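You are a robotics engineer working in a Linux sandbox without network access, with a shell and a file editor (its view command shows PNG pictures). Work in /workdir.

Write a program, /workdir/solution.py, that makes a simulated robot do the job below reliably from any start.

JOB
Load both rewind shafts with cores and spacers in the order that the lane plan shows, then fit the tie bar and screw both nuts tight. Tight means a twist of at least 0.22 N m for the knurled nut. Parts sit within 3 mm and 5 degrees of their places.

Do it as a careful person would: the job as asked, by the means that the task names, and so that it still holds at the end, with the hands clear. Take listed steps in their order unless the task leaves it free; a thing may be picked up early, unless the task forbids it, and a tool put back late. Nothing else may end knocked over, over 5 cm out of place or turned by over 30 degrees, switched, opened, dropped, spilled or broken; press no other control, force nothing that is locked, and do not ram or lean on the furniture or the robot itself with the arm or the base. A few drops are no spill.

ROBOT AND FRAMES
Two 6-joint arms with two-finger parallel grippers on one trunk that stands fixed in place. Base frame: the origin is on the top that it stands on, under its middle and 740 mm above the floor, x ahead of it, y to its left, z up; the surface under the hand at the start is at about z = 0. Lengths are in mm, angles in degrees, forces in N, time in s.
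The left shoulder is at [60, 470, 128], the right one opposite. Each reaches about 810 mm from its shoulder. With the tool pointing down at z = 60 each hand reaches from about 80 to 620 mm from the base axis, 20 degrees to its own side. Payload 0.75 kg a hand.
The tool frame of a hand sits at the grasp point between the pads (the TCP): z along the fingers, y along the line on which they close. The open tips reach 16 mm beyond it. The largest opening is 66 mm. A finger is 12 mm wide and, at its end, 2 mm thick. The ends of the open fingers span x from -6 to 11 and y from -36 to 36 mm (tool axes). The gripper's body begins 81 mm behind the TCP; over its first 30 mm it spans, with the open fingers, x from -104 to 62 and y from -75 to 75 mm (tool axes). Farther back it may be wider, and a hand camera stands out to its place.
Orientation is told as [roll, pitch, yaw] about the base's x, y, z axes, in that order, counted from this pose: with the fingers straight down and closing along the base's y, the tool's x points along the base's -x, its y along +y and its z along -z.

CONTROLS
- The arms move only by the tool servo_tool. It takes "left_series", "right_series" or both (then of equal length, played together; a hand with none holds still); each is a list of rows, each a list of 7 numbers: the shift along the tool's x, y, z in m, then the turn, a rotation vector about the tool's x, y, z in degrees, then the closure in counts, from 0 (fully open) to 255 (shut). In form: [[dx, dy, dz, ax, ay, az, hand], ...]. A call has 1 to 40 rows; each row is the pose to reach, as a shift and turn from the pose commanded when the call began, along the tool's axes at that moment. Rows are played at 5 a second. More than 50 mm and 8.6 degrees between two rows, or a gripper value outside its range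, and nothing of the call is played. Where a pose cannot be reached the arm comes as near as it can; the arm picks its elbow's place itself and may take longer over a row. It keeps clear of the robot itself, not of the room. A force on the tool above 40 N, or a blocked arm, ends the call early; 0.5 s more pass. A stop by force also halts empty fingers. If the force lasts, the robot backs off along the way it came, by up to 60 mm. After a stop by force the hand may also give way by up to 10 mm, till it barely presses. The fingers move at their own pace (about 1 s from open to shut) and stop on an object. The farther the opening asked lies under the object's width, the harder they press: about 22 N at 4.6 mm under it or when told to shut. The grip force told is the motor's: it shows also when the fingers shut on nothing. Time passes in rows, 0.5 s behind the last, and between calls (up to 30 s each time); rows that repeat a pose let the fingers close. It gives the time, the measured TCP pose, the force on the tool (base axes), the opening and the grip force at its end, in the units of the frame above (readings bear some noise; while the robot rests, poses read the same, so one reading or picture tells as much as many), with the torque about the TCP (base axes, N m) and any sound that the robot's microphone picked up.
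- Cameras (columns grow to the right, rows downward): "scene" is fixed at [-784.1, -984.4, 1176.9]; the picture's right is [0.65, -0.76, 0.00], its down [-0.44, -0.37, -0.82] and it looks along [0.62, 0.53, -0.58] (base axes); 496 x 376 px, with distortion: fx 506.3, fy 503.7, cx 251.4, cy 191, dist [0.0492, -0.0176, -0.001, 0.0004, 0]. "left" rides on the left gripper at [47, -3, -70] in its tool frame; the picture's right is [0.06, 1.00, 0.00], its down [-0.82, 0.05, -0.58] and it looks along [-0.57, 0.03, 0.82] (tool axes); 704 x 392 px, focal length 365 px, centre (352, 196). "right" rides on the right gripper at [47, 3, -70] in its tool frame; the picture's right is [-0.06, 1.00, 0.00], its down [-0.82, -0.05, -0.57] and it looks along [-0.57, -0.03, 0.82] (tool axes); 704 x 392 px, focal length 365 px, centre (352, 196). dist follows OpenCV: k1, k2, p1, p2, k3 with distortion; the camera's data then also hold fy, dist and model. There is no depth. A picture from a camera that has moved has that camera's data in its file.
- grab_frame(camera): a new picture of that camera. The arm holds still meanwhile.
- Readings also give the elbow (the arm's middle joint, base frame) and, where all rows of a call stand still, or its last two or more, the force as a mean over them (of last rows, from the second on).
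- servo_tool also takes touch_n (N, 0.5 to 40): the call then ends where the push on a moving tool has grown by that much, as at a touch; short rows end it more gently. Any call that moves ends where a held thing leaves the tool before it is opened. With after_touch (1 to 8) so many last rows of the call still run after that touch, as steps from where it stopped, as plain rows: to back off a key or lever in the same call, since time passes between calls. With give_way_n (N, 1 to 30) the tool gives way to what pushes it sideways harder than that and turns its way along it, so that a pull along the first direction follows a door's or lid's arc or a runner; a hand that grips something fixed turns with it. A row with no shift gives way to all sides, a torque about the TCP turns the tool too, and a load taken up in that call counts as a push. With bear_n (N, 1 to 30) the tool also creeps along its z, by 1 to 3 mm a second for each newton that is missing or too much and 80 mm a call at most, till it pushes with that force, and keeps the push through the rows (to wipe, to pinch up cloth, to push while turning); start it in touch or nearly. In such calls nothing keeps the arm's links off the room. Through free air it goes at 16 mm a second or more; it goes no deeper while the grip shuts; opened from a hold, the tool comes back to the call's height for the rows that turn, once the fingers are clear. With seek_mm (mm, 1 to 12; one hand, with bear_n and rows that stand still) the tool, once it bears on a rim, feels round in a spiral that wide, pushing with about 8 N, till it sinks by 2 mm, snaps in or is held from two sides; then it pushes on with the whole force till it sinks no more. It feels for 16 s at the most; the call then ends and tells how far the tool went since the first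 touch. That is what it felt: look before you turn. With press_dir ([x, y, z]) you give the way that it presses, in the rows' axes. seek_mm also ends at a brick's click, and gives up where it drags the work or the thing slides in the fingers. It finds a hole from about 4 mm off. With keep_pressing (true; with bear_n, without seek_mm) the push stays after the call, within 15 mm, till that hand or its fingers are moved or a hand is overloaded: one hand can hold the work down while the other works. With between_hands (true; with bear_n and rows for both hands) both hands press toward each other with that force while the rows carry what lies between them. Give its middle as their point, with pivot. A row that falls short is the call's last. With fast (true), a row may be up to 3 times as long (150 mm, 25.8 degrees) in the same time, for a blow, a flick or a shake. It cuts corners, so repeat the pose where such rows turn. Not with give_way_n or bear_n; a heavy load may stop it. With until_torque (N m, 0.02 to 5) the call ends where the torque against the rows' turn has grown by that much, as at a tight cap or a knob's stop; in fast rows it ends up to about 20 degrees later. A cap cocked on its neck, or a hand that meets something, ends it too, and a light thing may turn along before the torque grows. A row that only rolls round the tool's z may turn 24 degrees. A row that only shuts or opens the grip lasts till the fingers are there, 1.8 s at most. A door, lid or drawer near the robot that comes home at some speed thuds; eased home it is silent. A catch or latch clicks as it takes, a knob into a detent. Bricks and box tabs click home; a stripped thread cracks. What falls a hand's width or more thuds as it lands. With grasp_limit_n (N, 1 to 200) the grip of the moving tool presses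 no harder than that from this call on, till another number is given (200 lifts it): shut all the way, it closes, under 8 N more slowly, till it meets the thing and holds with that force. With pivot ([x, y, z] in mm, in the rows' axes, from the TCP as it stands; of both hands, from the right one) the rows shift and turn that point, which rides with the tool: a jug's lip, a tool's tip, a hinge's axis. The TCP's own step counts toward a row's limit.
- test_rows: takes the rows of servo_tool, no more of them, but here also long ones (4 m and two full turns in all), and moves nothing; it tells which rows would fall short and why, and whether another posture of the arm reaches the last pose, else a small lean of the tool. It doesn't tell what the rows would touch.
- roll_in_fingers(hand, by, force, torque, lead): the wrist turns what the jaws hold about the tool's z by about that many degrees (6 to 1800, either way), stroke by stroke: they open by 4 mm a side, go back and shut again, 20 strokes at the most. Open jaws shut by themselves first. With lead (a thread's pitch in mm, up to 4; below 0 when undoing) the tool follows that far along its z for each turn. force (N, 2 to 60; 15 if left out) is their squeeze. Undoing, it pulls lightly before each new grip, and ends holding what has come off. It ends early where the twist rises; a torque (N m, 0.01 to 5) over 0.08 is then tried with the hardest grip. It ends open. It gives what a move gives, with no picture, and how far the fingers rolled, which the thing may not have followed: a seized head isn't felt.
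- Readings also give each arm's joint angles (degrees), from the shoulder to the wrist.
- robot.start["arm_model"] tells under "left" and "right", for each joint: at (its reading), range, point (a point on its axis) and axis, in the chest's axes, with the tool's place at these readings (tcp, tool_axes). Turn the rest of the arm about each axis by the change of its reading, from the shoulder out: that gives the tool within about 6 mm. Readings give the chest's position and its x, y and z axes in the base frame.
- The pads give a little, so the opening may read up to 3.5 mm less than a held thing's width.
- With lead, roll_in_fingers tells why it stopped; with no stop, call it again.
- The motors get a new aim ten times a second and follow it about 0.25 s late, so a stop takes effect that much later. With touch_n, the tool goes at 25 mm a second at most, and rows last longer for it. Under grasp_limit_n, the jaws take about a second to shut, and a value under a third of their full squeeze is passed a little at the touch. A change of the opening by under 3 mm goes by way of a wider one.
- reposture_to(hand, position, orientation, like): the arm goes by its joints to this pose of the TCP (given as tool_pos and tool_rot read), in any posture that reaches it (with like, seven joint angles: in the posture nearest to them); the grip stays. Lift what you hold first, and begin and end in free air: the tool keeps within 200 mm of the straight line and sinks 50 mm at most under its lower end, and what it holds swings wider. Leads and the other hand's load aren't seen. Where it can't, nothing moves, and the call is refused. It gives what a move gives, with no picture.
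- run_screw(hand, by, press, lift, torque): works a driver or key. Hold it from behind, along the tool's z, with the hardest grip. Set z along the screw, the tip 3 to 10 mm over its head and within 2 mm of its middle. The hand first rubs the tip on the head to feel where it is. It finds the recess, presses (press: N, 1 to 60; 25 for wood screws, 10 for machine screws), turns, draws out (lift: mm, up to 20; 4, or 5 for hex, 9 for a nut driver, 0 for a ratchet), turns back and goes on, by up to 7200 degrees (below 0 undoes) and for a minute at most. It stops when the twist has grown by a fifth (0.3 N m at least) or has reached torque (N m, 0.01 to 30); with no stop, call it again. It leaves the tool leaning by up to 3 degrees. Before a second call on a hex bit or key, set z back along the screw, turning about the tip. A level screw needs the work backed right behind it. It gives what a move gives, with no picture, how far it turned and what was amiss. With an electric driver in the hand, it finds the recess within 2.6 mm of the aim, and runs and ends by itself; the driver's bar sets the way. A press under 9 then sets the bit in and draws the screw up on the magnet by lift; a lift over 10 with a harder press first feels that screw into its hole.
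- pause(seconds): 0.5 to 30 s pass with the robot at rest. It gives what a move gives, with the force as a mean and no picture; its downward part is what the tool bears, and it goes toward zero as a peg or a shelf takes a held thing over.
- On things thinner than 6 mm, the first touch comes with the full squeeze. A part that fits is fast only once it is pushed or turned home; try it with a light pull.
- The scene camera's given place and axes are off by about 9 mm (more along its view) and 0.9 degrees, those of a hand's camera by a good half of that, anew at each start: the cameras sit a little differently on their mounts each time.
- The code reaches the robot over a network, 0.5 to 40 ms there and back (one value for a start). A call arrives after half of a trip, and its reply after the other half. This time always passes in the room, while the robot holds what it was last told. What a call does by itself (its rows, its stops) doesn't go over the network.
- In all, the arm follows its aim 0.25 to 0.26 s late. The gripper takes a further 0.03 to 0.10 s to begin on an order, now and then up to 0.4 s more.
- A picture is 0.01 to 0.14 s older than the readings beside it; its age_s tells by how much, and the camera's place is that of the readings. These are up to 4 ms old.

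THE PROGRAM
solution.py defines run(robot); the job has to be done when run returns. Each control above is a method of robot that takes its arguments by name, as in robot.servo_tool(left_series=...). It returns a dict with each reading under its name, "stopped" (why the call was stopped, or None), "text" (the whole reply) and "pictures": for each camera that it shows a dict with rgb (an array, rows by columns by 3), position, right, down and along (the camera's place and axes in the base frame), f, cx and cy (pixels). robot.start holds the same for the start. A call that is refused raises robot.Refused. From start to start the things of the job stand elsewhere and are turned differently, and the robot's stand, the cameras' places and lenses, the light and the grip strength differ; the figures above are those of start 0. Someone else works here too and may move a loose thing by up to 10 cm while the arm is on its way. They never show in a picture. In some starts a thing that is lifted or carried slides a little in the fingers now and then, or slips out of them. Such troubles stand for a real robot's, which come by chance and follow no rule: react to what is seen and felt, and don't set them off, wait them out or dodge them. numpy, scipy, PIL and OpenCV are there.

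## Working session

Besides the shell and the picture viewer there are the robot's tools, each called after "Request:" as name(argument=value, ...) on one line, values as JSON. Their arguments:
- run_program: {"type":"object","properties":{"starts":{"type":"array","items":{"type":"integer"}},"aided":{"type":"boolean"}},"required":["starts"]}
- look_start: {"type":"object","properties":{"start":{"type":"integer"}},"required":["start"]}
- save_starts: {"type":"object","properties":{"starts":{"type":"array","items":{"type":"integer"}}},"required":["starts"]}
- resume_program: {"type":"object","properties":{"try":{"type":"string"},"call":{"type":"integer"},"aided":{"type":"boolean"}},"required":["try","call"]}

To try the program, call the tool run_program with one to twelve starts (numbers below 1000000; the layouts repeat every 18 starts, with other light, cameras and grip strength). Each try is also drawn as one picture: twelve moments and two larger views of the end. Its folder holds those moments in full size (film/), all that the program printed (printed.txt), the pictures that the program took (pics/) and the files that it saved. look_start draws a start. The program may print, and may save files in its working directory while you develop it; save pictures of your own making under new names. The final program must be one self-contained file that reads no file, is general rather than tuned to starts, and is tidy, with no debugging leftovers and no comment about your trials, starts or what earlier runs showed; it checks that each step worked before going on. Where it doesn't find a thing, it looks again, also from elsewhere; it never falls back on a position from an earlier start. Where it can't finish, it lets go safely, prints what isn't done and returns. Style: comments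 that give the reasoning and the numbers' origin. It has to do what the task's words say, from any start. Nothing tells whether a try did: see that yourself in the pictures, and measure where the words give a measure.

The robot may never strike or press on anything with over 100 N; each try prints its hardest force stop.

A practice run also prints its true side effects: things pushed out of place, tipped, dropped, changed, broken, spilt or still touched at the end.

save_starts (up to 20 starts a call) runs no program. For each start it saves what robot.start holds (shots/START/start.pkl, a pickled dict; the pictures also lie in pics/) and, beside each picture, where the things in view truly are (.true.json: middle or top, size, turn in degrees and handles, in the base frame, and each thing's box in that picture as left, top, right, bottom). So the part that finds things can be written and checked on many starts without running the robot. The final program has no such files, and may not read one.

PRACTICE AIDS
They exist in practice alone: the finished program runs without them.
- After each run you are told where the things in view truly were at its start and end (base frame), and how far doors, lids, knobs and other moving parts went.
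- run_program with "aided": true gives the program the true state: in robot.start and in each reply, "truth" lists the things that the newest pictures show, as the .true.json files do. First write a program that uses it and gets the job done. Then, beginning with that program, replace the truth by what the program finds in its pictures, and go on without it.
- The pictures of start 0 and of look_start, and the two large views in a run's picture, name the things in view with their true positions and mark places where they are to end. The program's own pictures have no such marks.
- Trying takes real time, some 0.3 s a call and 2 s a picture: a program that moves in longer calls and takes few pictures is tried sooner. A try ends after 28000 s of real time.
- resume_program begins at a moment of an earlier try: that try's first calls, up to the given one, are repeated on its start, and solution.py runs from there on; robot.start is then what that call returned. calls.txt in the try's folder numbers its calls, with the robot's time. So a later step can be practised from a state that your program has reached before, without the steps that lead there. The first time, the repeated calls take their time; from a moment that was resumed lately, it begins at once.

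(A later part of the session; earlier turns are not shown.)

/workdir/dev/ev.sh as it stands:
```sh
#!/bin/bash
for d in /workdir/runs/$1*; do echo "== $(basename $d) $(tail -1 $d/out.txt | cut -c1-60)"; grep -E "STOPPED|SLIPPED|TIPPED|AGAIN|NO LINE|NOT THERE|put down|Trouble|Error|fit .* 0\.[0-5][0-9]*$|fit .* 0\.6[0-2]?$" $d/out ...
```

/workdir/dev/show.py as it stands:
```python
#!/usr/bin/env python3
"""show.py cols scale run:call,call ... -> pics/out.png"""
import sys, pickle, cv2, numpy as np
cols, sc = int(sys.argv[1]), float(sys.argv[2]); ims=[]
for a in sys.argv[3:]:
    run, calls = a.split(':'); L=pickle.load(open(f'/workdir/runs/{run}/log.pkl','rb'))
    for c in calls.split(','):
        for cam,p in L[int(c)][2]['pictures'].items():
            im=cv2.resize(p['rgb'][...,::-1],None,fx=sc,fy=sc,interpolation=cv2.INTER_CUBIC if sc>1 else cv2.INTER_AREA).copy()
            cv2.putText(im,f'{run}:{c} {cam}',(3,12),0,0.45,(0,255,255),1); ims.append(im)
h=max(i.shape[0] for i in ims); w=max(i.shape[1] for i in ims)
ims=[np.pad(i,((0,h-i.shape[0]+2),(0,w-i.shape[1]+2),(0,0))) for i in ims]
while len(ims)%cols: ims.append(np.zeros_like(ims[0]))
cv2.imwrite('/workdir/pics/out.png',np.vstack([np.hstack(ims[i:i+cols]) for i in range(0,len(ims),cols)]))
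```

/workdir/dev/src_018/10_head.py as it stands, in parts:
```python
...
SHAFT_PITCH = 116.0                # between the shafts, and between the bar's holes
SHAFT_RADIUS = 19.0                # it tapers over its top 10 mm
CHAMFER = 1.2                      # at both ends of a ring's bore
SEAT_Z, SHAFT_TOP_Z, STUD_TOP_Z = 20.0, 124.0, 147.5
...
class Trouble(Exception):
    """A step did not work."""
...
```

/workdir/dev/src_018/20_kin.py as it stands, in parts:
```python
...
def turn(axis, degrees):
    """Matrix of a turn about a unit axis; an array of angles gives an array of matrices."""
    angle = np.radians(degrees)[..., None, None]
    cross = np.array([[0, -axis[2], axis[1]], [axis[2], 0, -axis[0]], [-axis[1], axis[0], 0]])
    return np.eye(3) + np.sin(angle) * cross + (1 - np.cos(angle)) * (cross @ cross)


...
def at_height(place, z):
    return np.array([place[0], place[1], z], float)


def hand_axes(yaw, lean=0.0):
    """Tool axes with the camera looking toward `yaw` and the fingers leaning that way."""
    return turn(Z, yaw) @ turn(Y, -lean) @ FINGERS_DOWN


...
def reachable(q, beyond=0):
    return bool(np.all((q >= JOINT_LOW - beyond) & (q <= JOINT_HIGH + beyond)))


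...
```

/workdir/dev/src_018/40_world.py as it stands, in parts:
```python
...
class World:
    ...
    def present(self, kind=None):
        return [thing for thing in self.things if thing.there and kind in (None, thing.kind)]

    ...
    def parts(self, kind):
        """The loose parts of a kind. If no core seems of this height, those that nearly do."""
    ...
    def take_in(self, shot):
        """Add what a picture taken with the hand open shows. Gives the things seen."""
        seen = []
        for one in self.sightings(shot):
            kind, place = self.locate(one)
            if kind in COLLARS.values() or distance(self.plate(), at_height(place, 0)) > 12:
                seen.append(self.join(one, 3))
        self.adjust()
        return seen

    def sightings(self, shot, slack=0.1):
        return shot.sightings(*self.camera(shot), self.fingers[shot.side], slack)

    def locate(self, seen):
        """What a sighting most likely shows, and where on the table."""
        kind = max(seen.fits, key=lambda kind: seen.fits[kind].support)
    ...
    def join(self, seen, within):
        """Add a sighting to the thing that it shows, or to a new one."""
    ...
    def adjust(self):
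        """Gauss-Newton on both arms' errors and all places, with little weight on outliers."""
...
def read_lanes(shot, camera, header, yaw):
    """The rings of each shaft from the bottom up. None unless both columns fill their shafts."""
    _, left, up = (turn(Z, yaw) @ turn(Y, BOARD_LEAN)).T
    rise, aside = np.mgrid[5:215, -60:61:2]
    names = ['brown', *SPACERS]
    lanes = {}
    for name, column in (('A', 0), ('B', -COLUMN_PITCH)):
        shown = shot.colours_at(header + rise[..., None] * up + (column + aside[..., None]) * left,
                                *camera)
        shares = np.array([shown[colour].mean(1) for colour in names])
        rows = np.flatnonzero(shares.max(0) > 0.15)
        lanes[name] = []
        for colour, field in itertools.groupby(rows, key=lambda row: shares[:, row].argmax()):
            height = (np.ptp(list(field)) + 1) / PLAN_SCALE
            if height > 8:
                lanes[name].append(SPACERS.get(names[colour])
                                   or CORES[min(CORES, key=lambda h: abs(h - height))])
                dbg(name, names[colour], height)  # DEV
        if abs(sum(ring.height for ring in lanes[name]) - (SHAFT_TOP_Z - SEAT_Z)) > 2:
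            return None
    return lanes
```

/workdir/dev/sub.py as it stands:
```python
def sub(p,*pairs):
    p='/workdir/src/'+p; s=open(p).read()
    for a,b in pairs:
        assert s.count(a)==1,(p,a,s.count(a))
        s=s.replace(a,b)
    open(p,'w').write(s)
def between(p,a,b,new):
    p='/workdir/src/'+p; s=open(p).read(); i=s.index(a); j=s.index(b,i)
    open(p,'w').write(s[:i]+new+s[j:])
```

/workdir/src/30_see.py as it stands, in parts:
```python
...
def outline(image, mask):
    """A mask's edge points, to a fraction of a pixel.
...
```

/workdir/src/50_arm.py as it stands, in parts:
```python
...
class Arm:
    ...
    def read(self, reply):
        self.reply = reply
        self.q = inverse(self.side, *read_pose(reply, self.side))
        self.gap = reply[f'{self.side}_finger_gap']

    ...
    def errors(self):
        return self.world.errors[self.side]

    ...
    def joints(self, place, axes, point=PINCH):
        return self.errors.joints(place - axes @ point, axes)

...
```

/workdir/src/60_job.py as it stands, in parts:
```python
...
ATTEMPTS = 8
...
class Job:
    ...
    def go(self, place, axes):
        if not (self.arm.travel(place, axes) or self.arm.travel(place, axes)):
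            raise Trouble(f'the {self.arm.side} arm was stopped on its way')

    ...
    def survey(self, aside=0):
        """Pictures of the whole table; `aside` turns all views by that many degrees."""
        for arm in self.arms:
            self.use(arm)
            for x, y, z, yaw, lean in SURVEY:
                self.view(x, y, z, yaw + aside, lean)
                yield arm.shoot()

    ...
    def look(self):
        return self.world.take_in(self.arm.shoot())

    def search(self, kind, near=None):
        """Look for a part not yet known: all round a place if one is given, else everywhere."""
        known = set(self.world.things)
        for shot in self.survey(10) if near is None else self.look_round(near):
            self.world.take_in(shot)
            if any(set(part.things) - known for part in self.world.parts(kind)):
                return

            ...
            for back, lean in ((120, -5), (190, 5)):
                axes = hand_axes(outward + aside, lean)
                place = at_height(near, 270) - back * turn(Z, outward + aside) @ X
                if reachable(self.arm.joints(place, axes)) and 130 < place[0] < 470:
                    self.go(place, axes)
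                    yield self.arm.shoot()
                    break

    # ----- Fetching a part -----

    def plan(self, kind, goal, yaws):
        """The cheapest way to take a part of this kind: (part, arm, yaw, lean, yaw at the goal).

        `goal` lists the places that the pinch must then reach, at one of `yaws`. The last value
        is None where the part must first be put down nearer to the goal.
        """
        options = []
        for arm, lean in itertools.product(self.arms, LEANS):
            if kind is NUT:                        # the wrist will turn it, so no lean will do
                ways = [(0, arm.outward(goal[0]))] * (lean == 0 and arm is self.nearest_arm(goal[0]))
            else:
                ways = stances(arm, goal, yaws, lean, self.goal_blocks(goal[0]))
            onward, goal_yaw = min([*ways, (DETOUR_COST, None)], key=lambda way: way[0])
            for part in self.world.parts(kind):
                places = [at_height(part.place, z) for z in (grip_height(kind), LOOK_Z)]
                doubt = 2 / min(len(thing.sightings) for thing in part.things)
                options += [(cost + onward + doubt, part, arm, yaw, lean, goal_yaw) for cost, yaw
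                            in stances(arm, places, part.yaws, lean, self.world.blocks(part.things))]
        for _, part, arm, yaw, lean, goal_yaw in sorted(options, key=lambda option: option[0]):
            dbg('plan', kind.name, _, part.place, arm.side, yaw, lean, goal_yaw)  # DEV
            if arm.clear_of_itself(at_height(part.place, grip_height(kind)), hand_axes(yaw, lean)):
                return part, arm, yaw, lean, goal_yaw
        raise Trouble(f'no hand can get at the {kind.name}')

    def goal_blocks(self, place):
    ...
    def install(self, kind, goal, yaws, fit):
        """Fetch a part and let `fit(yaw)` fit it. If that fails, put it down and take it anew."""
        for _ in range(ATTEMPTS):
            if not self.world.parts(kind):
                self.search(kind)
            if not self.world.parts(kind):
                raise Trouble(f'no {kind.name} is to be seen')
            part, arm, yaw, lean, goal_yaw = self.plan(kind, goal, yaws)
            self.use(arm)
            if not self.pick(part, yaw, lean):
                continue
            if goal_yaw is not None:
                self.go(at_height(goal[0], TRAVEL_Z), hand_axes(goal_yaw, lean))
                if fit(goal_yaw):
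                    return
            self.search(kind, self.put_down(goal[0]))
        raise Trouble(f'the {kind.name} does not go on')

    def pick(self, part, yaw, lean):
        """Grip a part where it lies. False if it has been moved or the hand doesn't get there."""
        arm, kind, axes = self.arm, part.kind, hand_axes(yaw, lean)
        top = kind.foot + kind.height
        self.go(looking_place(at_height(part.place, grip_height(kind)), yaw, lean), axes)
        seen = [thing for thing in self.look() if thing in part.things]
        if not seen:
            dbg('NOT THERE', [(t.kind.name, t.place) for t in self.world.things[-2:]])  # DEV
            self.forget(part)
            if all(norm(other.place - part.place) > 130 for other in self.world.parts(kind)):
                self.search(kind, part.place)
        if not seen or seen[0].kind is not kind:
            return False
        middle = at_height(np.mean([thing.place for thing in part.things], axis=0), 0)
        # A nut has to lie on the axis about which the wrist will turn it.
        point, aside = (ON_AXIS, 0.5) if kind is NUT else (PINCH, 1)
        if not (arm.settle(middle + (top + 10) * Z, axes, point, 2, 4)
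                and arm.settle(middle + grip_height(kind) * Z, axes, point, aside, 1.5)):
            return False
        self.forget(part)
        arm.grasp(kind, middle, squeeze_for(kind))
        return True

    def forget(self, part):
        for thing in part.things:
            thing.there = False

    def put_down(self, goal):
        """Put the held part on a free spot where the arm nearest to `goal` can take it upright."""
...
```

```bash
cd /workdir && python3 dev/show.py 3 0.6 019_start0:71,143 019_start1:58 019_start2:117 019_start4:96 019_start7:58,205 018_start16:249 018_start17:58
```

```text
(no output)
```

View /workdir/pics/out.png

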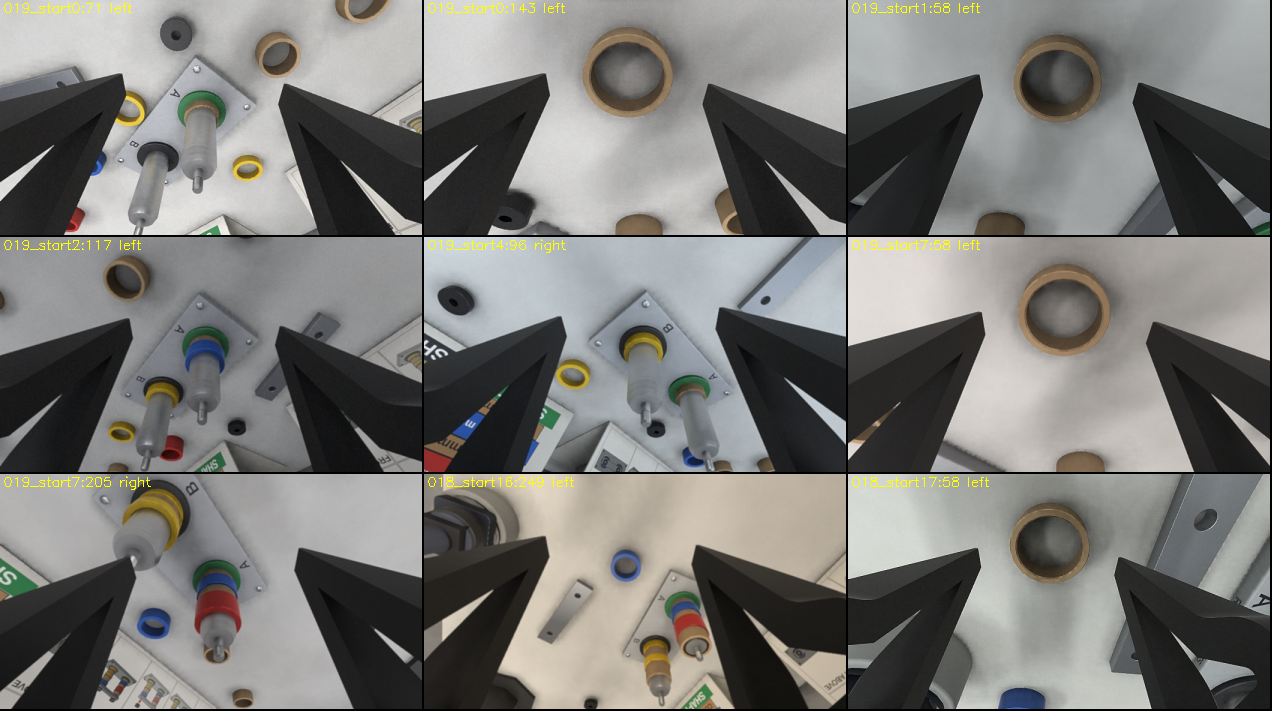

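```bash
cd /workdir && cat > /tmp/e.py <<'E'
exec(open('dev/sub.py').read())
sub('40_world.py',("""                seen.append(self.join(one, 3))
        self.adjust()
        return seen
""","""                seen.append(self.join(one, 3))
        # Where two things overlap, the less well seen one comes from a half hidden outline.
        false = {a for a, b in itertools.permutations(self.present(), 2)
                 if norm(a.place - b.place) < a.kind.outer + b.kind.outer - 5
                 and a.support[a.kind] < b.support[b.kind] and a not in self.collars.values()}
        self.things = [thing for thing in self.things if thing not in false]
        self.adjust()
        return [thing for thing in seen if thing not in false]
"""),
("""    def sightings(self, shot, slack=0.1):""","""    def forget(self, things):
        \"\"\"These are no longer there, but their sightings still tell of the arms' errors.\"\"\"
        for thing in things:
            thing.there = thing in self.collars.values()

    def sightings(self, shot, slack=0.1):"""))
between('60_job.py','    def search(self','    # ----- Fetching','''    def look_everywhere(self, aside):
        self.world.forget(self.world.things)
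        for shot in self.survey(aside):
            self.world.take_in(shot)

    def search(self, kind, near):
        """Look all round a place till a part of this kind shows that wasn't known."""
        known, outward = set(self.world.things), self.arm.outward(near)
        for yaw in outward + np.array([0, 35, -35, 90, -90]):
            for back, lean in ((120, -5), (190, 5)):
                place, axes = at_height(near, 270) - back * turn(Z, yaw) @ X, hand_axes(yaw, lean)
                if reachable(self.arm.joints(place, axes)) and 130 < place[0] < 470:
                    self.go(place, axes)
                    self.look()
                    break
            if any(set(part.things) - known for part in self.world.parts(kind)):
                return

''')
sub('60_job.py',("""        raise Trouble(f'no hand can get at the {kind.name}')
""","""        return None
"""),
("""        for _ in range(ATTEMPTS):
            if not self.world.parts(kind):
                self.search(kind)
            if not self.world.parts(kind):
                raise Trouble(f'no {kind.name} is to be seen')
            part, arm, yaw, lean, goal_yaw = self.plan(kind, goal, yaws)
""","""        other_views = [10, -10]
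        for _ in range(ATTEMPTS):
            while not (plan := self.plan(kind, goal, yaws)):
                if not other_views:
                    raise Trouble(f'no {kind.name} lies where a hand can take it')
                self.look_everywhere(other_views.pop())
            part, arm, yaw, lean, goal_yaw = plan
"""),
("""            self.forget(part)
            if all""","""            self.world.forget(part.things)
            if all"""),
("""        self.forget(part)
        arm.grasp""","""        self.world.forget(part.things)
        arm.grasp"""),
("""    def forget(self, part):
        for thing in part.things:
            thing.there = False

""",""))
sub('10_head.py',("SHAFT_RADIUS = 19.0                # it tapers over its top 10 mm\n",""))
E
python3 /tmp/e.py; python3 dev/lint.py; dev/build.sh dev
```

```text
unknown attrs {'SPREAD'}
unknown names set()
unused ['run', '__init__', '_']
long [(204, 101), (346, 102), (589, 109), (629, 101), (641, 102), (662, 101), (900, 102), (922, 104), (931, 103), (954, 102), (1080, 101), (1088, 101), (1200, 101), (1262, 101)]
1467 solution.py
```

Request:
run_program(starts=[7,14,18,19,20,21,22,23,24,26,27,28], aided=true)

```text
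start 7: the program ran to its end; ended at 903 s after 480 calls; force stops 0; side effects: none; picture: runs/020_start7/film.png
truly, at the start (base frame, mm): narrow core middle [269.0, 84.0, 8.0], turned -53.0 degrees; narrow spacer middle [401.0, -337.0, 8.0], turned 109.0 degrees; medium spacer middle [180.0, 86.0, 11.0], turned 138.0 degrees; medium core middle [493.0, 343.0, 11.0], turned -145.0 degrees; narrow core middle [310.0, 259.0, 8.0], turned -56.0 degrees; narrow spacer middle [356.0, -215.0, 8.0], turned 125.0 degrees; wide spacer middle [132.0, -296.0, 15.0], turned -59.0 degrees; wide core middle [445.0, 161.0, 15.0], turned 63.0 degrees; medium core middle [222.0, -386.0, 11.0], turned -80.0 degrees; medium spacer middle [497.0, 52.0, 11.0], turned -111.0 degrees; tie bar middle [185.0, -77.0, 6.0], turned 117.0 degrees; knurled nut middle [215.0, 257.0, 9.0], turned 79.0 degrees; knurled nut middle [456.0, -254.0, 9.0], turned 122.0 degrees; lane plan middle [667.0, -258.0, 133.0], turned -90.0 degrees; leaflet middle [663.0, 159.0, 133.0], turned -92.0 degrees
truly, at the end (base frame, mm): narrow core middle [364.0, 38.0, 64.0], turned 67.0 degrees; narrow spacer middle [364.0, -78.0, 64.0], turned 129.0 degrees; medium spacer middle [364.0, 38.0, 46.0], turned 167.0 degrees; medium core middle [364.0, 38.0, 112.0], turned -161.0 degrees; narrow core middle [364.0, 38.0, 27.0], turned -73.0 degrees; narrow spacer middle [364.0, -78.0, 27.0], turned 139.0 degrees; wide spacer middle [364.0, 38.0, 86.0], turned -150.0 degrees; wide core middle [364.0, -78.0, 86.0], turned 33.0 degrees; medium core middle [364.0, -78.0, 46.0], turned -49.0 degrees; medium spacer middle [364.0, -78.0, 112.0], turned -111.0 degrees; tie bar middle [363.0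, -20.0, 129.0], turned 90.0 degrees; knurled nut middle [364.0, 38.0, 144.0], turned 10.0 degrees; knurled nut middle [364.0, -78.0, 144.0], turned 54.0 degrees

start 14: the program ran to its end; ended at 989 s after 524 calls; force stops 0; side effects: none; picture: runs/020_start14/film.png
truly, at the start (base frame, mm): narrow core middle [139.0, 140.0, 8.0], turned 90.0 degrees; narrow spacer middle [434.0, -315.0, 8.0], turned -49.0 degrees; medium spacer middle [118.0, -136.0, 11.0], turned 88.0 degrees; medium core middle [278.0, 218.0, 11.0], turned -12.0 degrees; narrow core middle [356.0, 226.0, 8.0], turned 82.0 degrees; narrow spacer middle [327.0, -342.0, 8.0], turned 160.0 degrees; wide spacer middle [485.0, 34.0, 15.0], turned 119.0 degrees; wide core middle [164.0, 288.0, 15.0], turned 84.0 degrees; medium core middle [101.0, 37.0, 11.0], turned -65.0 degrees; medium spacer middle [464.0, -92.0, 11.0], turned 163.0 degrees; tie bar middle [246.0, 10.0, 6.0], turned 83.0 degrees; knurled nut middle [377.0, 312.0, 9.0], turned -134.0 degrees; knurled nut middle [362.0, -165.0, 9.0], turned 13.0 degrees; lane plan middle [637.0, -262.0, 133.0], turned -95.0 degrees; leaflet middle [651.0, 235.0, 133.0], turned -94.0 degrees
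truly, at the end (base frame, mm): narrow core middle [364.0, 88.0, 27.0], turned 120.0 degrees; narrow spacer middle [364.0, -28.0, 27.0], turned -13.0 degrees; medium spacer middle [364.0, 88.0, 46.0], turned 120.0 degrees; medium core middle [364.0, -28.0, 46.0], turned -57.0 degrees; narrow core middle [364.0, 88.0, 64.0], turned 82.0 degrees; narrow spacer middle [364.0, -28.0, 64.0], turned -151.0 degrees; wide spacer middle [364.0, 88.0, 87.0], turned 120.0 degrees; wide core middle [364.0, -28.0, 87.0], turned 84.0 degrees; medium core middle [364.0, 88.0, 112.0], turned -138.0 degrees; medium spacer middle [364.0, -28.0, 112.0], turned -137.0 degrees; tie bar middle [363.0, 30.0, 129.0], turned 90.0 degrees; knurled nut middle [364.0, 88.0, 144.0], turned 162.0 degrees; knurled nut middle [364.0, -28.0, 144.0], turned -21.0 degrees

start 18: the program ran to its end; ended at 933 s after 499 calls; force stops 0; side effects: none; picture: runs/020_start18/film.png
truly, at the start (base frame, mm): narrow core middle [250.0, 264.0, 8.0], turned -79.0 degrees; medium spacer middle [279.0, -164.0, 11.0], turned -82.0 degrees; medium core middle [407.0, 259.0, 11.0], turned 80.0 degrees; narrow core middle [125.0, 123.0, 8.0], turned 129.0 degrees; narrow spacer middle [503.0, -9.0, 8.0], turned 95.0 degrees; wide spacer middle [315.0, -354.0, 15.0], turned 66.0 degrees; wide core middle [383.0, 159.0, 15.0], turned 114.0 degrees; medium core middle [235.0, -266.0, 11.0], turned 131.0 degrees; medium spacer middle [494.0, 123.0, 11.0], turned -104.0 degrees; tie bar middle [162.0, -95.0, 6.0], turned -126.0 degrees; knurled nut middle [415.0, -228.0, 9.0], turned -171.0 degrees; leaflet middle [664.0, 234.0, 133.0], turned -90.0 degrees; lane plan middle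 [646.0, -340.0, 133.0], turned -96.0 degrees
truly, at the end (base frame, mm): narrow core middle [364.0, 38.0, 64.0], turned -94.0 degrees; narrow spacer middle [364.0, -78.0, 27.0], turned -1.0 degrees; medium spacer middle [364.0, -78.0, 112.0], turned -127.0 degrees; medium core middle [364.0, 38.0, 112.0], turned 66.0 degrees; narrow core middle [364.0, 38.0, 27.0], turned 139.0 degrees; narrow spacer middle [364.0, -78.0, 64.0], turned 94.0 degrees; wide spacer middle [364.0, 38.0, 86.0], turned 96.0 degrees; wide core middle [364.0, -78.0, 86.0], turned 101.0 degrees; medium core middle [364.0, -78.0, 46.0], turned 131.0 degrees; medium spacer middle [364.0, 38.0, 46.0], turned -134.0 degrees; tie bar middle [363.0, -20.0, 129.0], turned -90.0 degrees; knurled nut middle [364.0, 38.0, 144.0], turned 10.0 degrees; knurled nut middle [364.0, -78.0, 144.0], turned 125.0 degrees

start 19: the program ran to its end; ended at 919 s after 499 calls; force stops 0; side effects: none; picture: runs/020_start19/film.png
truly, at the start (base frame, mm): narrow core middle [114.0, 124.0, 8.0], turned 27.0 degrees; narrow spacer middle [193.0, -184.0, 8.0], turned -154.0 degrees; medium spacer middle [403.0, -211.0, 11.0], turned -114.0 degrees; medium core middle [426.0, 314.0, 11.0], turned -30.0 degrees; narrow core middle [512.0, -85.0, 8.0], turned -84.0 degrees; narrow spacer middle [169.0, -289.0, 8.0], turned 157.0 degrees; wide spacer middle [534.0, 50.0, 15.0], turned -144.0 degrees; wide core middle [111.0, -48.0, 15.0], turned 80.0 degrees; medium spacer middle [475.0, 159.0, 11.0], turned -35.0 degrees; tie bar middle [245.0, 23.0, 6.0], turned 94.0 degrees; knurled nut middle [251.0, -304.0, 9.0], turned 80.0 degrees; leaflet middle [643.0, 317.0, 133.0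], turned -93.0 degrees
truly, at the end (base frame, mm): narrow core middle [364.0, 38.0, 27.0], turned 57.0 degrees; narrow spacer middle [364.0, -78.0, 27.0], turned -155.0 degrees; medium spacer middle [364.0, -78.0, 112.0], turned -99.0 degrees; medium core middle [364.0, 38.0, 112.0], turned -30.0 degrees; narrow core middle [364.0, 38.0, 64.0], turned -69.0 degrees; narrow spacer middle [364.0, -78.0, 64.0], turned 125.0 degrees; wide spacer middle [364.0, 38.0, 86.0], turned -144.0 degrees; wide core middle [364.0, -78.0, 86.0], turned 125.0 degrees; medium core middle [364.0, -78.0, 46.0], turned 106.0 degrees; medium spacer middle [364.0, 38.0, 46.0], turned -30.0 degrees; tie bar middle [363.0, -20.0, 129.0], turned 90.0 degrees; knurled nut middle [364.0, 38.0, 144.0], turned -126.0 degrees; knurled nut middle [364.0, -78.0, 144.0], turned 19.0 degrees

start 20: the program ran to its end; ended at 905 s after 494 calls; force stops 0; side effects: none; picture: runs/020_start20/film.png
truly, at the start (base frame, mm): narrow core middle [90.0, -85.0, 8.0], turned -42.0 degrees; narrow spacer middle [249.0, -170.0, 8.0], turned -165.0 degrees; medium spacer middle [285.0, -388.0, 11.0], turned 67.0 degrees; medium core middle [59.0, 139.0, 11.0], turned 17.0 degrees; narrow core middle [246.0, -33.0, 8.0], turned -164.0 degrees; narrow spacer middle [360.0, -239.0, 8.0], turned -64.0 degrees; wide spacer middle [466.0, -214.0, 15.0], turned 58.0 degrees; wide core middle [231.0, 58.0, 15.0], turned -149.0 degrees; medium core middle [420.0, -391.0, 11.0], turned -73.0 degrees; medium spacer middle [457.0, 324.0, 11.0], turned 112.0 degrees; tie bar middle [492.0, 96.0, 6.0], turned 104.0 degrees; knurled nut middle [301.0, 191.0, 9.0], turned -117.0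 degrees; knurled nut middle [531.0, -78.0, 9.0], turned 65.0 degrees
truly, at the end (base frame, mm): narrow core middle [364.0, 38.0, 64.0], turned -23.0 degrees; narrow spacer middle [364.0, -78.0, 27.0], turned 159.0 degrees; medium spacer middle [364.0, -78.0, 112.0], turned 97.0 degrees; medium core middle [364.0, 38.0, 112.0], turned 33.0 degrees; narrow core middle [364.0, 38.0, 27.0], turned -134.0 degrees; narrow spacer middle [364.0, -78.0, 64.0], turned -57.0 degrees; wide spacer middle [364.0, 38.0, 86.0], turned 88.0 degrees; wide core middle [364.0, -78.0, 86.0], turned -179.0 degrees; medium core middle [364.0, -78.0, 46.0], turned -73.0 degrees; medium spacer middle [364.0, 38.0, 46.0], turned 98.0 degrees; tie bar middle [363.0, -20.0, 129.0], turned 90.0 degrees; knurled nut middle [364.0, 38.0, 144.0], turned 162.0 degrees; knurled nut middle [364.0, -78.0, 144.0], turned 18.0 degrees

start 21: the program ran to its end; ended at 1022 s after 549 calls; force stops 0; side effects: none; picture: runs/020_start21/film.png
truly, at the start (base frame, mm): narrow core middle [207.0, 48.0, 8.0], turned 141.0 degrees; narrow spacer middle [357.0, -357.0, 8.0], turned -98.0 degrees; medium spacer middle [156.0, -71.0, 11.0], turned 137.0 degrees; medium core middle [85.0, 324.0, 11.0], turned -151.0 degrees; narrow core middle [391.0, 160.0, 8.0], turned 30.0 degrees; narrow spacer middle [508.0, -308.0, 8.0], turned 97.0 degrees; wide spacer middle [408.0, -205.0, 15.0], turned 37.0 degrees; wide core middle [372.0, 274.0, 15.0], turned 59.0 degrees; medium core middle [450.0, -10.0, 11.0], turned -87.0 degrees; medium spacer middle [459.0, 313.0, 11.0], turned 128.0 degrees; tie bar middle [263.0, -250.0, 6.0], turned 161.0 degrees; knurled nut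 middle [299.0, 286.0, 9.0], turned -128.0 degrees; knurled nut middle [464.0, 58.0, 9.0], turned -105.0 degrees; leaflet middle [632.0, 210.0, 133.0], turned -90.0 degrees
truly, at the end (base frame, mm): narrow core middle [364.0, 38.0, 64.0], turned 127.0 degrees; narrow spacer middle [364.0, -78.0, 27.0], turned -67.0 degrees; medium spacer middle [364.0, 38.0, 46.0], turned 152.0 degrees; medium core middle [364.0, -78.0, 46.0], turned 88.0 degrees; narrow core middle [364.0, 38.0, 27.0], turned 16.0 degrees; narrow spacer middle [364.0, -78.0, 64.0], turned 98.0 degrees; wide spacer middle [364.0, 38.0, 86.0], turned 68.0 degrees; wide core middle [364.0, -78.0, 87.0], turned 14.0 degrees; medium core middle [364.0, 38.0, 112.0], turned -15.0 degrees; medium spacer middle [364.0, -78.0, 112.0], turned 83.0 degrees; tie bar middle [363.0, -20.0, 129.0], turned -90.0 degrees; knurled nut middle [364.0, 38.0, 144.0], turned 139.0 degrees; knurled nut middle [364.0, -78.0, 144.0], turned 149.0 degrees

start 22: the program ran to its end; ended at 905 s after 506 calls; force stops 0; side effects: none; picture: runs/020_start22/film.png
truly, at the start (base frame, mm): narrow core middle [236.0, 249.0, 8.0], turned 151.0 degrees; narrow spacer middle [485.0, -108.0, 8.0], turned 130.0 degrees; medium spacer middle [188.0, -166.0, 11.0], turned 152.0 degrees; medium core middle [453.0, 308.0, 11.0], turned -9.0 degrees; narrow core middle [243.0, 63.0, 8.0], turned 59.0 degrees; narrow spacer middle [292.0, -203.0, 8.0], turned 12.0 degrees; wide spacer middle [366.0, -372.0, 15.0], turned -106.0 degrees; wide core middle [363.0, 367.0, 15.0], turned 90.0 degrees; medium core middle [249.0, -404.0, 11.0], turned 23.0 degrees; medium spacer middle [468.0, 217.0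, 11.0], turned 100.0 degrees; tie bar middle [149.0, -41.0, 6.0], turned 15.0 degrees; knurled nut middle [472.0, 87.0, 9.0], turned -108.0 degrees; knurled nut middle [496.0, -286.0, 9.0], turned -96.0 degrees; leaflet middle [641.0, 217.0, 133.0], turned -95.0 degrees; lane plan middle [661.0, -224.0, 133.0], turned -89.0 degrees
truly, at the end (base frame, mm): narrow spacer middle [364.0, -78.0, 64.0], turned 130.0 degrees; medium spacer middle [364.0, -78.0, 112.0], turned 138.0 degrees; medium core middle [364.0, 38.0, 112.0], turned -8.0 degrees; narrow core middle [364.0, 38.0, 64.0], turned 60.0 degrees; narrow spacer middle [364.0, -78.0, 27.0], turned 28.0 degrees; wide spacer middle [364.0, 38.0, 86.0], turned -60.0 degrees; wide core middle [364.0, -78.0, 86.0], turned 30.0 degrees; medium core middle [364.0, -78.0, 46.0], turned 56.0 degrees; medium spacer middle [364.0, 38.0, 46.0], turned 100.0 degrees; tie bar middle [363.0, -21.0, 129.0], turned 90.0 degrees; knurled nut middle [364.0, 38.0, 144.0], turned 79.0 degrees; knurled nut middle [364.0, -78.0, 144.0], turned -156.0 degrees

start 23: the program ran to its end; ended at 1031 s after 558 calls; force stops 0; side effects: none; picture: runs/020_start23/film.png
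truly, at the start (base frame, mm): narrow core middle [72.0, -106.0, 8.0], turned 11.0 degrees; narrow spacer middle [249.0, -323.0, 8.0], turned -21.0 degrees; medium spacer middle [387.0, -297.0, 11.0], turned 81.0 degrees; medium core middle [423.0, 255.0, 11.0], turned 72.0 degrees; narrow core middle [176.0, -147.0, 8.0], turned -8.0 degrees; narrow spacer middle [258.0, -237.0, 8.0], turned 22.0 degrees; wide spacer middle [447.0, -376.0, 15.0], turned 169.0 degrees; wide core middle [268.0, 145.0, 15.0], turned 2.0 degrees; medium core middle [364.0, -455.0, 11.0], turned 110.0 degrees; medium spacer middle [490.0, 119.0, 11.0], turned -48.0 degrees; tie bar middle [499.0, -97.0, 6.0], turned 96.0 degrees; knurled nut middle [365.0, 139.0, 9.0], turned -7.0 degrees; knurled nut middle [456.0, -251.0, 9.0], turned 88.0 degrees; lane plan middle [622.0, -398.0, 133.0], turned -85.0 degrees
truly, at the end (base frame, mm): narrow core middle [364.0, -62.0, 64.0], turned 84.0 degrees; narrow spacer middle [364.0, -178.0, 27.0], turned -25.0 degrees; medium spacer middle [364.0, -62.0, 46.0], turned 79.0 degrees; medium core middle [364.0, -62.0, 112.0], turned 42.0 degrees; narrow core middle [364.0, -62.0, 27.0], turned -26.0 degrees; narrow spacer middle [364.0, -178.0, 64.0], turned 82.0 degrees; wide spacer middle [364.0, -62.0, 86.0], turned -175.0 degrees; wide core middle [364.0, -178.0, 86.0], turned -30.0 degrees; medium core middle [364.0, -178.0, 46.0], turned 154.0 degrees; medium spacer middle [364.0, -178.0, 112.0], turned -78.0 degrees; tie bar middle [363.0, -121.0, 129.0], turned 90.0 degrees; knurled nut middle [364.0, -178.0, 144.0], turned -78.0 degrees; knurled nut middle [364.0, -62.0, 144.0], turned 114.0 degrees; lane plan middle [622.0,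 -398.0, 133.0], turned -85.0 degrees

start 24: the program ran to its end; ended at 914 s after 491 calls; force stops 0; side effects: none; picture: runs/020_start24/film.png
truly, at the start (base frame, mm): narrow core middle [435.0, 193.0, 8.0], turned -4.0 degrees; narrow spacer middle [345.0, -165.0, 8.0], turned -2.0 degrees; medium spacer middle [262.0, -212.0, 11.0], turned -150.0 degrees; medium core middle [403.0, 458.0, 11.0], turned 12.0 degrees; narrow core middle [471.0, 94.0, 8.0], turned 164.0 degrees; narrow spacer middle [416.0, -327.0, 8.0], turned 51.0 degrees; wide spacer middle [495.0, 0.0, 15.0], turned 103.0 degrees; wide core middle [210.0, 103.0, 15.0], turned -82.0 degrees; medium core middle [246.0, -318.0, 11.0], turned -172.0 degrees; medium spacer middle [171.0, 187.0, 11.0], turned -136.0 degrees; tie bar middle [185.0, -42.0, 6.0], turned 70.0 degrees; knurled nut middle [373.0, 312.0, 9.0], turned -115.0 degrees; knurled nut middle [484.0, -190.0, 9.0], turned 132.0 degrees; leaflet middle [661.0, 214.0, 133.0], turned -91.0 degrees
truly, at the end (base frame, mm): narrow spacer middle [364.0, -28.0, 27.0], turned 11.0 degrees; medium spacer middle [364.0, -28.0, 112.0], turned -150.0 degrees; medium core middle [364.0, 88.0, 112.0], turned -2.0 degrees; narrow spacer middle [364.0, -28.0, 64.0], turned 67.0 degrees; wide spacer middle [364.0, 88.0, 86.0], turned 104.0 degrees; wide core middle [364.0, -28.0, 86.0], turned -111.0 degrees; medium core middle [364.0, -28.0, 46.0], turned -157.0 degrees; medium spacer middle [364.0, 88.0, 46.0], turned -106.0 degrees; tie bar middle [363.0, 30.0, 129.0], turned 90.0 degrees; knurled nut middle [364.0, 88.0, 144.0], turned 148.0 degrees; knurled nut middle [364.0, -28.0, 144.0], turned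 71.0 degrees

start 26: the program ran to its end; ended at 986 s after 541 calls; force stops 0; side effects: none; picture: runs/020_start26/film.png
truly, at the start (base frame, mm): narrow core middle [214.0, 268.0, 8.0], turned 73.0 degrees; narrow spacer middle [371.0, -277.0, 8.0], turned -28.0 degrees; medium spacer middle [310.0, -84.0, 11.0], turned 162.0 degrees; medium core middle [84.0, 166.0, 11.0], turned -38.0 degrees; narrow core middle [470.0, 360.0, 8.0], turned 2.0 degrees; wide spacer middle [333.0, -172.0, 15.0], turned 27.0 degrees; wide core middle [478.0, 474.0, 15.0], turned -142.0 degrees; medium core middle [515.0, -66.0, 11.0], turned 167.0 degrees; medium spacer middle [394.0, 297.0, 11.0], turned 9.0 degrees; tie bar middle [201.0, 49.0, 6.0], turned -72.0 degrees; knurled nut middle [476.0, 83.0, 9.0], turned 141.0 degrees; knurled nut middle [465.0, -146.0, 9.0], turned 130.0 degrees; lane plan middle [663.0, -160.0, 133.0], turned -90.0 degrees
truly, at the end (base frame, mm): narrow core middle [364.0, 138.0, 27.0], turned 92.0 degrees; narrow spacer middle [364.0, 22.0, 27.0], turned -4.0 degrees; medium spacer middle [364.0, 22.0, 112.0], turned 162.0 degrees; medium core middle [364.0, 22.0, 46.0], turned 9.0 degrees; narrow core middle [364.0, 138.0, 64.0], turned 1.0 degrees; narrow spacer middle [364.0, 22.0, 64.0], turned 41.0 degrees; wide spacer middle [364.0, 138.0, 86.0], turned -2.0 degrees; wide core middle [364.0, 22.0, 86.0], turned -172.0 degrees; medium core middle [364.0, 138.0, 112.0], turned -134.0 degrees; medium spacer middle [364.0, 138.0, 46.0], turned -4.0 degrees; tie bar middle [363.0, 80.0, 129.0], turned -90.0 degrees; knurled nut middle [364.0, 138.0, 144.0], turned 67.0 degrees; knurled nut middle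 [364.0, 22.0, 144.0], turned 104.0 degrees

start 27: the program ran to its end; ended at 954 s after 515 calls; force stops 0; side effects: none; picture: runs/020_start27/film.png
truly, at the start (base frame, mm): narrow core middle [512.0, 122.0, 8.0], turned -80.0 degrees; narrow spacer middle [308.0, -443.0, 8.0], turned 99.0 degrees; medium spacer middle [278.0, 187.0, 11.0], turned -137.0 degrees; medium core middle [79.0, 177.0, 11.0], turned -51.0 degrees; narrow core middle [481.0, 44.0, 8.0], turned -67.0 degrees; narrow spacer middle [313.0, -350.0, 8.0], turned 108.0 degrees; wide spacer middle [172.0, -230.0, 15.0], turned -135.0 degrees; wide core middle [312.0, 307.0, 15.0], turned -71.0 degrees; medium core middle [183.0, -147.0, 11.0], turned -175.0 degrees; medium spacer middle [392.0, 301.0, 11.0], turned -174.0 degrees; tie bar middle [458.0, -173.0, 6.0], turned -87.0 degrees; knurled nut middle [474.0, 206.0, 9.0], turned 6.0 degrees; knurled nut middle [376.0, -206.0, 9.0], turned 97.0 degrees; leaflet middle [671.0, 231.0, 133.0], turned -90.0 degrees
truly, at the end (base frame, mm): narrow core middle [364.0, 38.0, 27.0], turned -94.0 degrees; narrow spacer middle [364.0, -78.0, 64.0], turned 144.0 degrees; medium spacer middle [364.0, 38.0, 46.0], turned -134.0 degrees; medium core middle [364.0, 38.0, 112.0], turned -21.0 degrees; narrow core middle [364.0, 38.0, 64.0], turned -97.0 degrees; narrow spacer middle [364.0, -78.0, 27.0], turned 119.0 degrees; wide spacer middle [364.0, 38.0, 86.0], turned -135.0 degrees; wide core middle [364.0, -78.0, 86.0], turned -74.0 degrees; medium core middle [364.0, -78.0, 46.0], turned 170.0 degrees; medium spacer middle [364.0, -78.0, 112.0], turned 157.0 degrees; tie bar middle [363.0, -21.0,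 129.0], turned -90.0 degrees; knurled nut middle [364.0, 38.0, 144.0], turned -83.0 degrees; knurled nut middle [364.0, -78.0, 144.0], turned 50.0 degrees; lane plan middle [613.0, -331.0, 133.0], turned -85.0 degrees

start 28: the program ran to its end; ended at 879 s after 484 calls; force stops 0; side effects: none; picture: runs/020_start28/film.png
truly, at the start (base frame, mm): narrow core middle [168.0, 303.0, 8.0], turned -165.0 degrees; narrow spacer middle [75.0, -98.0, 8.0], turned -53.0 degrees; medium spacer middle [450.0, 17.0, 11.0], turned -42.0 degrees; medium core middle [425.0, 355.0, 11.0], turned 31.0 degrees; narrow core middle [248.0, 197.0, 8.0], turned 3.0 degrees; narrow spacer middle [204.0, -162.0, 8.0], turned 110.0 degrees; wide spacer middle [202.0, -28.0, 15.0], turned 68.0 degrees; wide core middle [256.0, 279.0, 15.0], turned 99.0 degrees; medium core middle [452.0, -126.0, 11.0], turned 167.0 degrees; medium spacer middle [418.0, 153.0, 11.0], turned -130.0 degrees; tie bar middle [102.0, 92.0, 6.0], turned -100.0 degrees; knurled nut middle [196.0, 77.0, 9.0], turned 165.0 degrees; knurled nut middle [345.0, -175.0, 9.0], turned -70.0 degrees; leaflet middle [615.0, 202.0, 133.0], turned -92.0 degrees
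truly, at the end (base frame, mm): narrow core middle [314.0, 88.0, 27.0], turned -164.0 degrees; narrow spacer middle [314.0, -28.0, 64.0], turned 23.0 degrees; medium spacer middle [314.0, -28.0, 112.0], turned -71.0 degrees; medium core middle [314.0, 88.0, 112.0], turned 16.0 degrees; narrow core middle [314.0, 88.0, 64.0], turned 48.0 degrees; narrow spacer middle [314.0, -28.0, 27.0], turned 108.0 degrees; wide spacer middle [314.0, 88.0, 86.0], turned 50.0 degrees; wide core middle [314.0, -28.0, 86.0], turned 69.0 degrees; medium core middle [314.0, -28.0, 46.0], turned -179.0 degrees; medium spacer middle [314.0, 88.0, 46.0], turned 136.0 degrees; tie bar middle [313.0, 29.0, 129.0], turned -90.0 degrees; knurled nut middle [314.0, 88.0, 144.0], turned 83.0 degrees; knurled nut middle [314.0, -28.0, 144.0], turned -117.0 degrees
```

```bash
cd /workdir && cp -r src dev/src_020; dev/ev.sh 020 | grep -v "put down"; grep -h TIGHT runs/020*/out.txt | sed 's/.*TIGHT//' | awk '{s=""; for(i=NF-9;i<=NF;i++) if(i>0) s=s" "$i; print s}'
```

```text
== 020_start14 [524 989s] real 921.86 cpu 72.87
[93 165s] NO LINE UP [ 55.93  57.31  11.49  -1.41 118.93  -4.82]
[156 283s] NO LINE UP [57.8  36.39 51.74  3.18 75.22 -2.42]
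[438 810s] NUT AGAIN
== 020_start18 [499 933s] real 852.36 cpu 67.13
[73 130s] TIPPED 15.51
[90 164s] NOT THERE [('nut', array([ 417.95, -233.13])), ('tie bar', array([ 124.29, -147.41]))]
[97 179s] NOT THERE [('tie bar', array([ 125.04, -146.83])), ('spacer 15 mm', array([282.7 , -33.55]))]
== 020_start19 [499 918s] real 831.65 cpu 63.76
[159 299s] SLIPPED spacer 15 mm 0.0 [ 165.08 -288.16    4.88]
[405 742s] fit nut [ 1.71  0.04  2.28 17.89  0.06] 0.39
== 020_start20 [494 905s] real 849.93 cpu 65.55
== 020_start21 [549 1022s] real 903.59 cpu 75.57
[58 106s] NOT THERE [('tie bar', array([ 213.23, -231.63])), ('tie bar', array([ 323.52, -269.7 ]))]
[350 652s] fit nut [ 1.78 -0.03  1.52 16.57  0.09] 0.35
== 020_start22 [506 904s] real 814.64 cpu 62.44
[316 571s] fit nut [ 1.43  0.68  4.21 22.91 -0.06] 0.42
== 020_start23 [558 1031s] real 904.13 cpu 83.89
[184 337s] NOT THERE [('core 22 mm', array([ 368.38, -453.78])), ('core 30 mm', array([291.06, 220.67]))]
== 020_start24 [491 914s] real 839.28 cpu 63.81
[178 340s] NOT THERE [('core 22 mm', array([404.06, 459.71])), ('spacer 30 mm', array([490.93, -53.62]))]
[395 736s] fit nut [ 1.75  0.09  2.17 17.08  0.05] 0.47
== 020_start26 [541 986s] real 887.25 cpu 71.72
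== 020_start27 [515 954s] real 832.55 cpu 67.17
[204 382s] NOT THERE [('tie bar', array([ 467.49, -236.31])), ('spacer 22 mm', array([403.64, 298.65]))]
[222 412s] NO LINE UP [60.8  53.77 19.14 -2.29 90.    3.91]
== 020_start28 [484 879s] real 827.85 cpu 63.9
== 020_start7 [480 902s] real 844.13 cpu 60.72
[156 302s] NOT THERE [('spacer 15 mm', array([ 404.49, -334.8 ])), ('nut', array([ 458.62, -250.8 ]))]
 0.33 0.31 0.34 0.37 0.39 0.37 0.37 0.49] 51.05 0.0
 0.18 0.18 0.31 0.34 0.33 0.36 0.38 0.43] 33.32 -0.6
 0. 0.28 0.2 0.33 0.36 0.4 0.4 0.43] 15.68 -0.8
 0.33 0.34 0.31 0.35 0.35 0.35 0.4 0.44] 55.61 -0.5
 0.31 0.29 0.32 0.34 0.37 0.39 0.38 0.42] 75.83 0.0
 0.25 0.28 0.32 0.29 0.35 0.31 0.39 0.43] 20.47 0.0
 0.34 0.36 0.34 0.39 0.41 0.34 0.41 0.41] 53.87 0.0
 0.33 0.36 0.37 0.34 0.36 0.36 0.36 0.44] 56.14 0.0
 0.32 0.31 0.32 0.35 0.39 0.37 0.43 0.39] 21.25 0.0
 0.31 0.34 0.34 0.4 0.4 0.37 0.42 0.41] 55.67 -1.1
 0.35 0.31 0.25 0.1 0.28 0.35 0.41 0.43] 82.86 -1.1
 0. 0.33 0.32 0.31 0.34 0.4 0.38 0.43] 16.2 0.0
 0.33 0.29 0.37 0.35 0.38 0.39 0.4 0.43] 55.76 -0.3
 0.32 0.27 0.26 0.2 0.25 0.26 0.38 0.47] 72.79 -0.8
 [0. 0. 0.34 0.34 0.35 0.4 0.43] 12.15 0.0
 0.21 0.21 0.32 0.31 0.28 0.36 0.4 0.47] 89.94 -0.7
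 0.38 0.34 0.38 0.35 0.38 0.42 0.4 ] 75.54 -1.0
 [0. 0. 0.37 0.39 0.4 0.42] 8.48 0.0
 0.4 0.38 0.35 0.32 0.24 0.26 0.39 0.45] 60.28 -0.9
 0.33 0.31 0.35 0.35 0.36 0.4 0.37 0.47] 80.71 -0.9
 0.31 0.33 0.39 0.37 0.36 0.33 0.42 0.47] 19.08 0.0
 0.34 0.33 0.33 0.33 0.35 0.38 0.41 0.41] 68.38 -0.4
 0.33 0.34 0.24 0.27 0.36 0.32 0.38 0.45] 62.89 -0.2
 0.33 0.24 0.21 0.32 0.34 0.37 0.38 0.42] 28.47 -0.8
 0.32 0.36 0.33 0.39 0.35 0.39 0.41 0.43] 66.3 -1.0
 0.28 0.4 -0.01 0.23 0.15 0.19 0.31 0.32] 60.46 -1.5
 0.33 0.32 0.35 0.35 0.35 0.41 0.4 ] 26.4 -0.2
 0.28 0.38 0.32 0.22 0.4 0.34 0.45 0.55] 70.07 -0.3
 0.32 0.32 0.33 0.37 0.36 0.37 0.39 0.41] 50.47 -0.8
 0. 0.17 0.27 0.32 0.4 0.36 0.41 0.41] 16.18 -0.5
 0.29 0.33 0.34 0.38 0.38 0.36 0.4 0.42] 47.7 0.2
 0.34 0.32 0.33 0.37 0.31 0.32 0.37 0.44] 79.07 -0.6
 0.35 0.3 0.33 0.42 0.34 0.41 0.4 ] 29.08 -0.9
 0.34 0.32 0.35 0.33 0.34 0.42 0.4 ] 57.63 0.0
 0.34 0.36 0.37 0.43 0.35 0.31 0.5 ] 82.74 0.0
 0.34 0.29 0.33 0.35 0.35 0.38 0.4 0.42] 23.21 0.0
```

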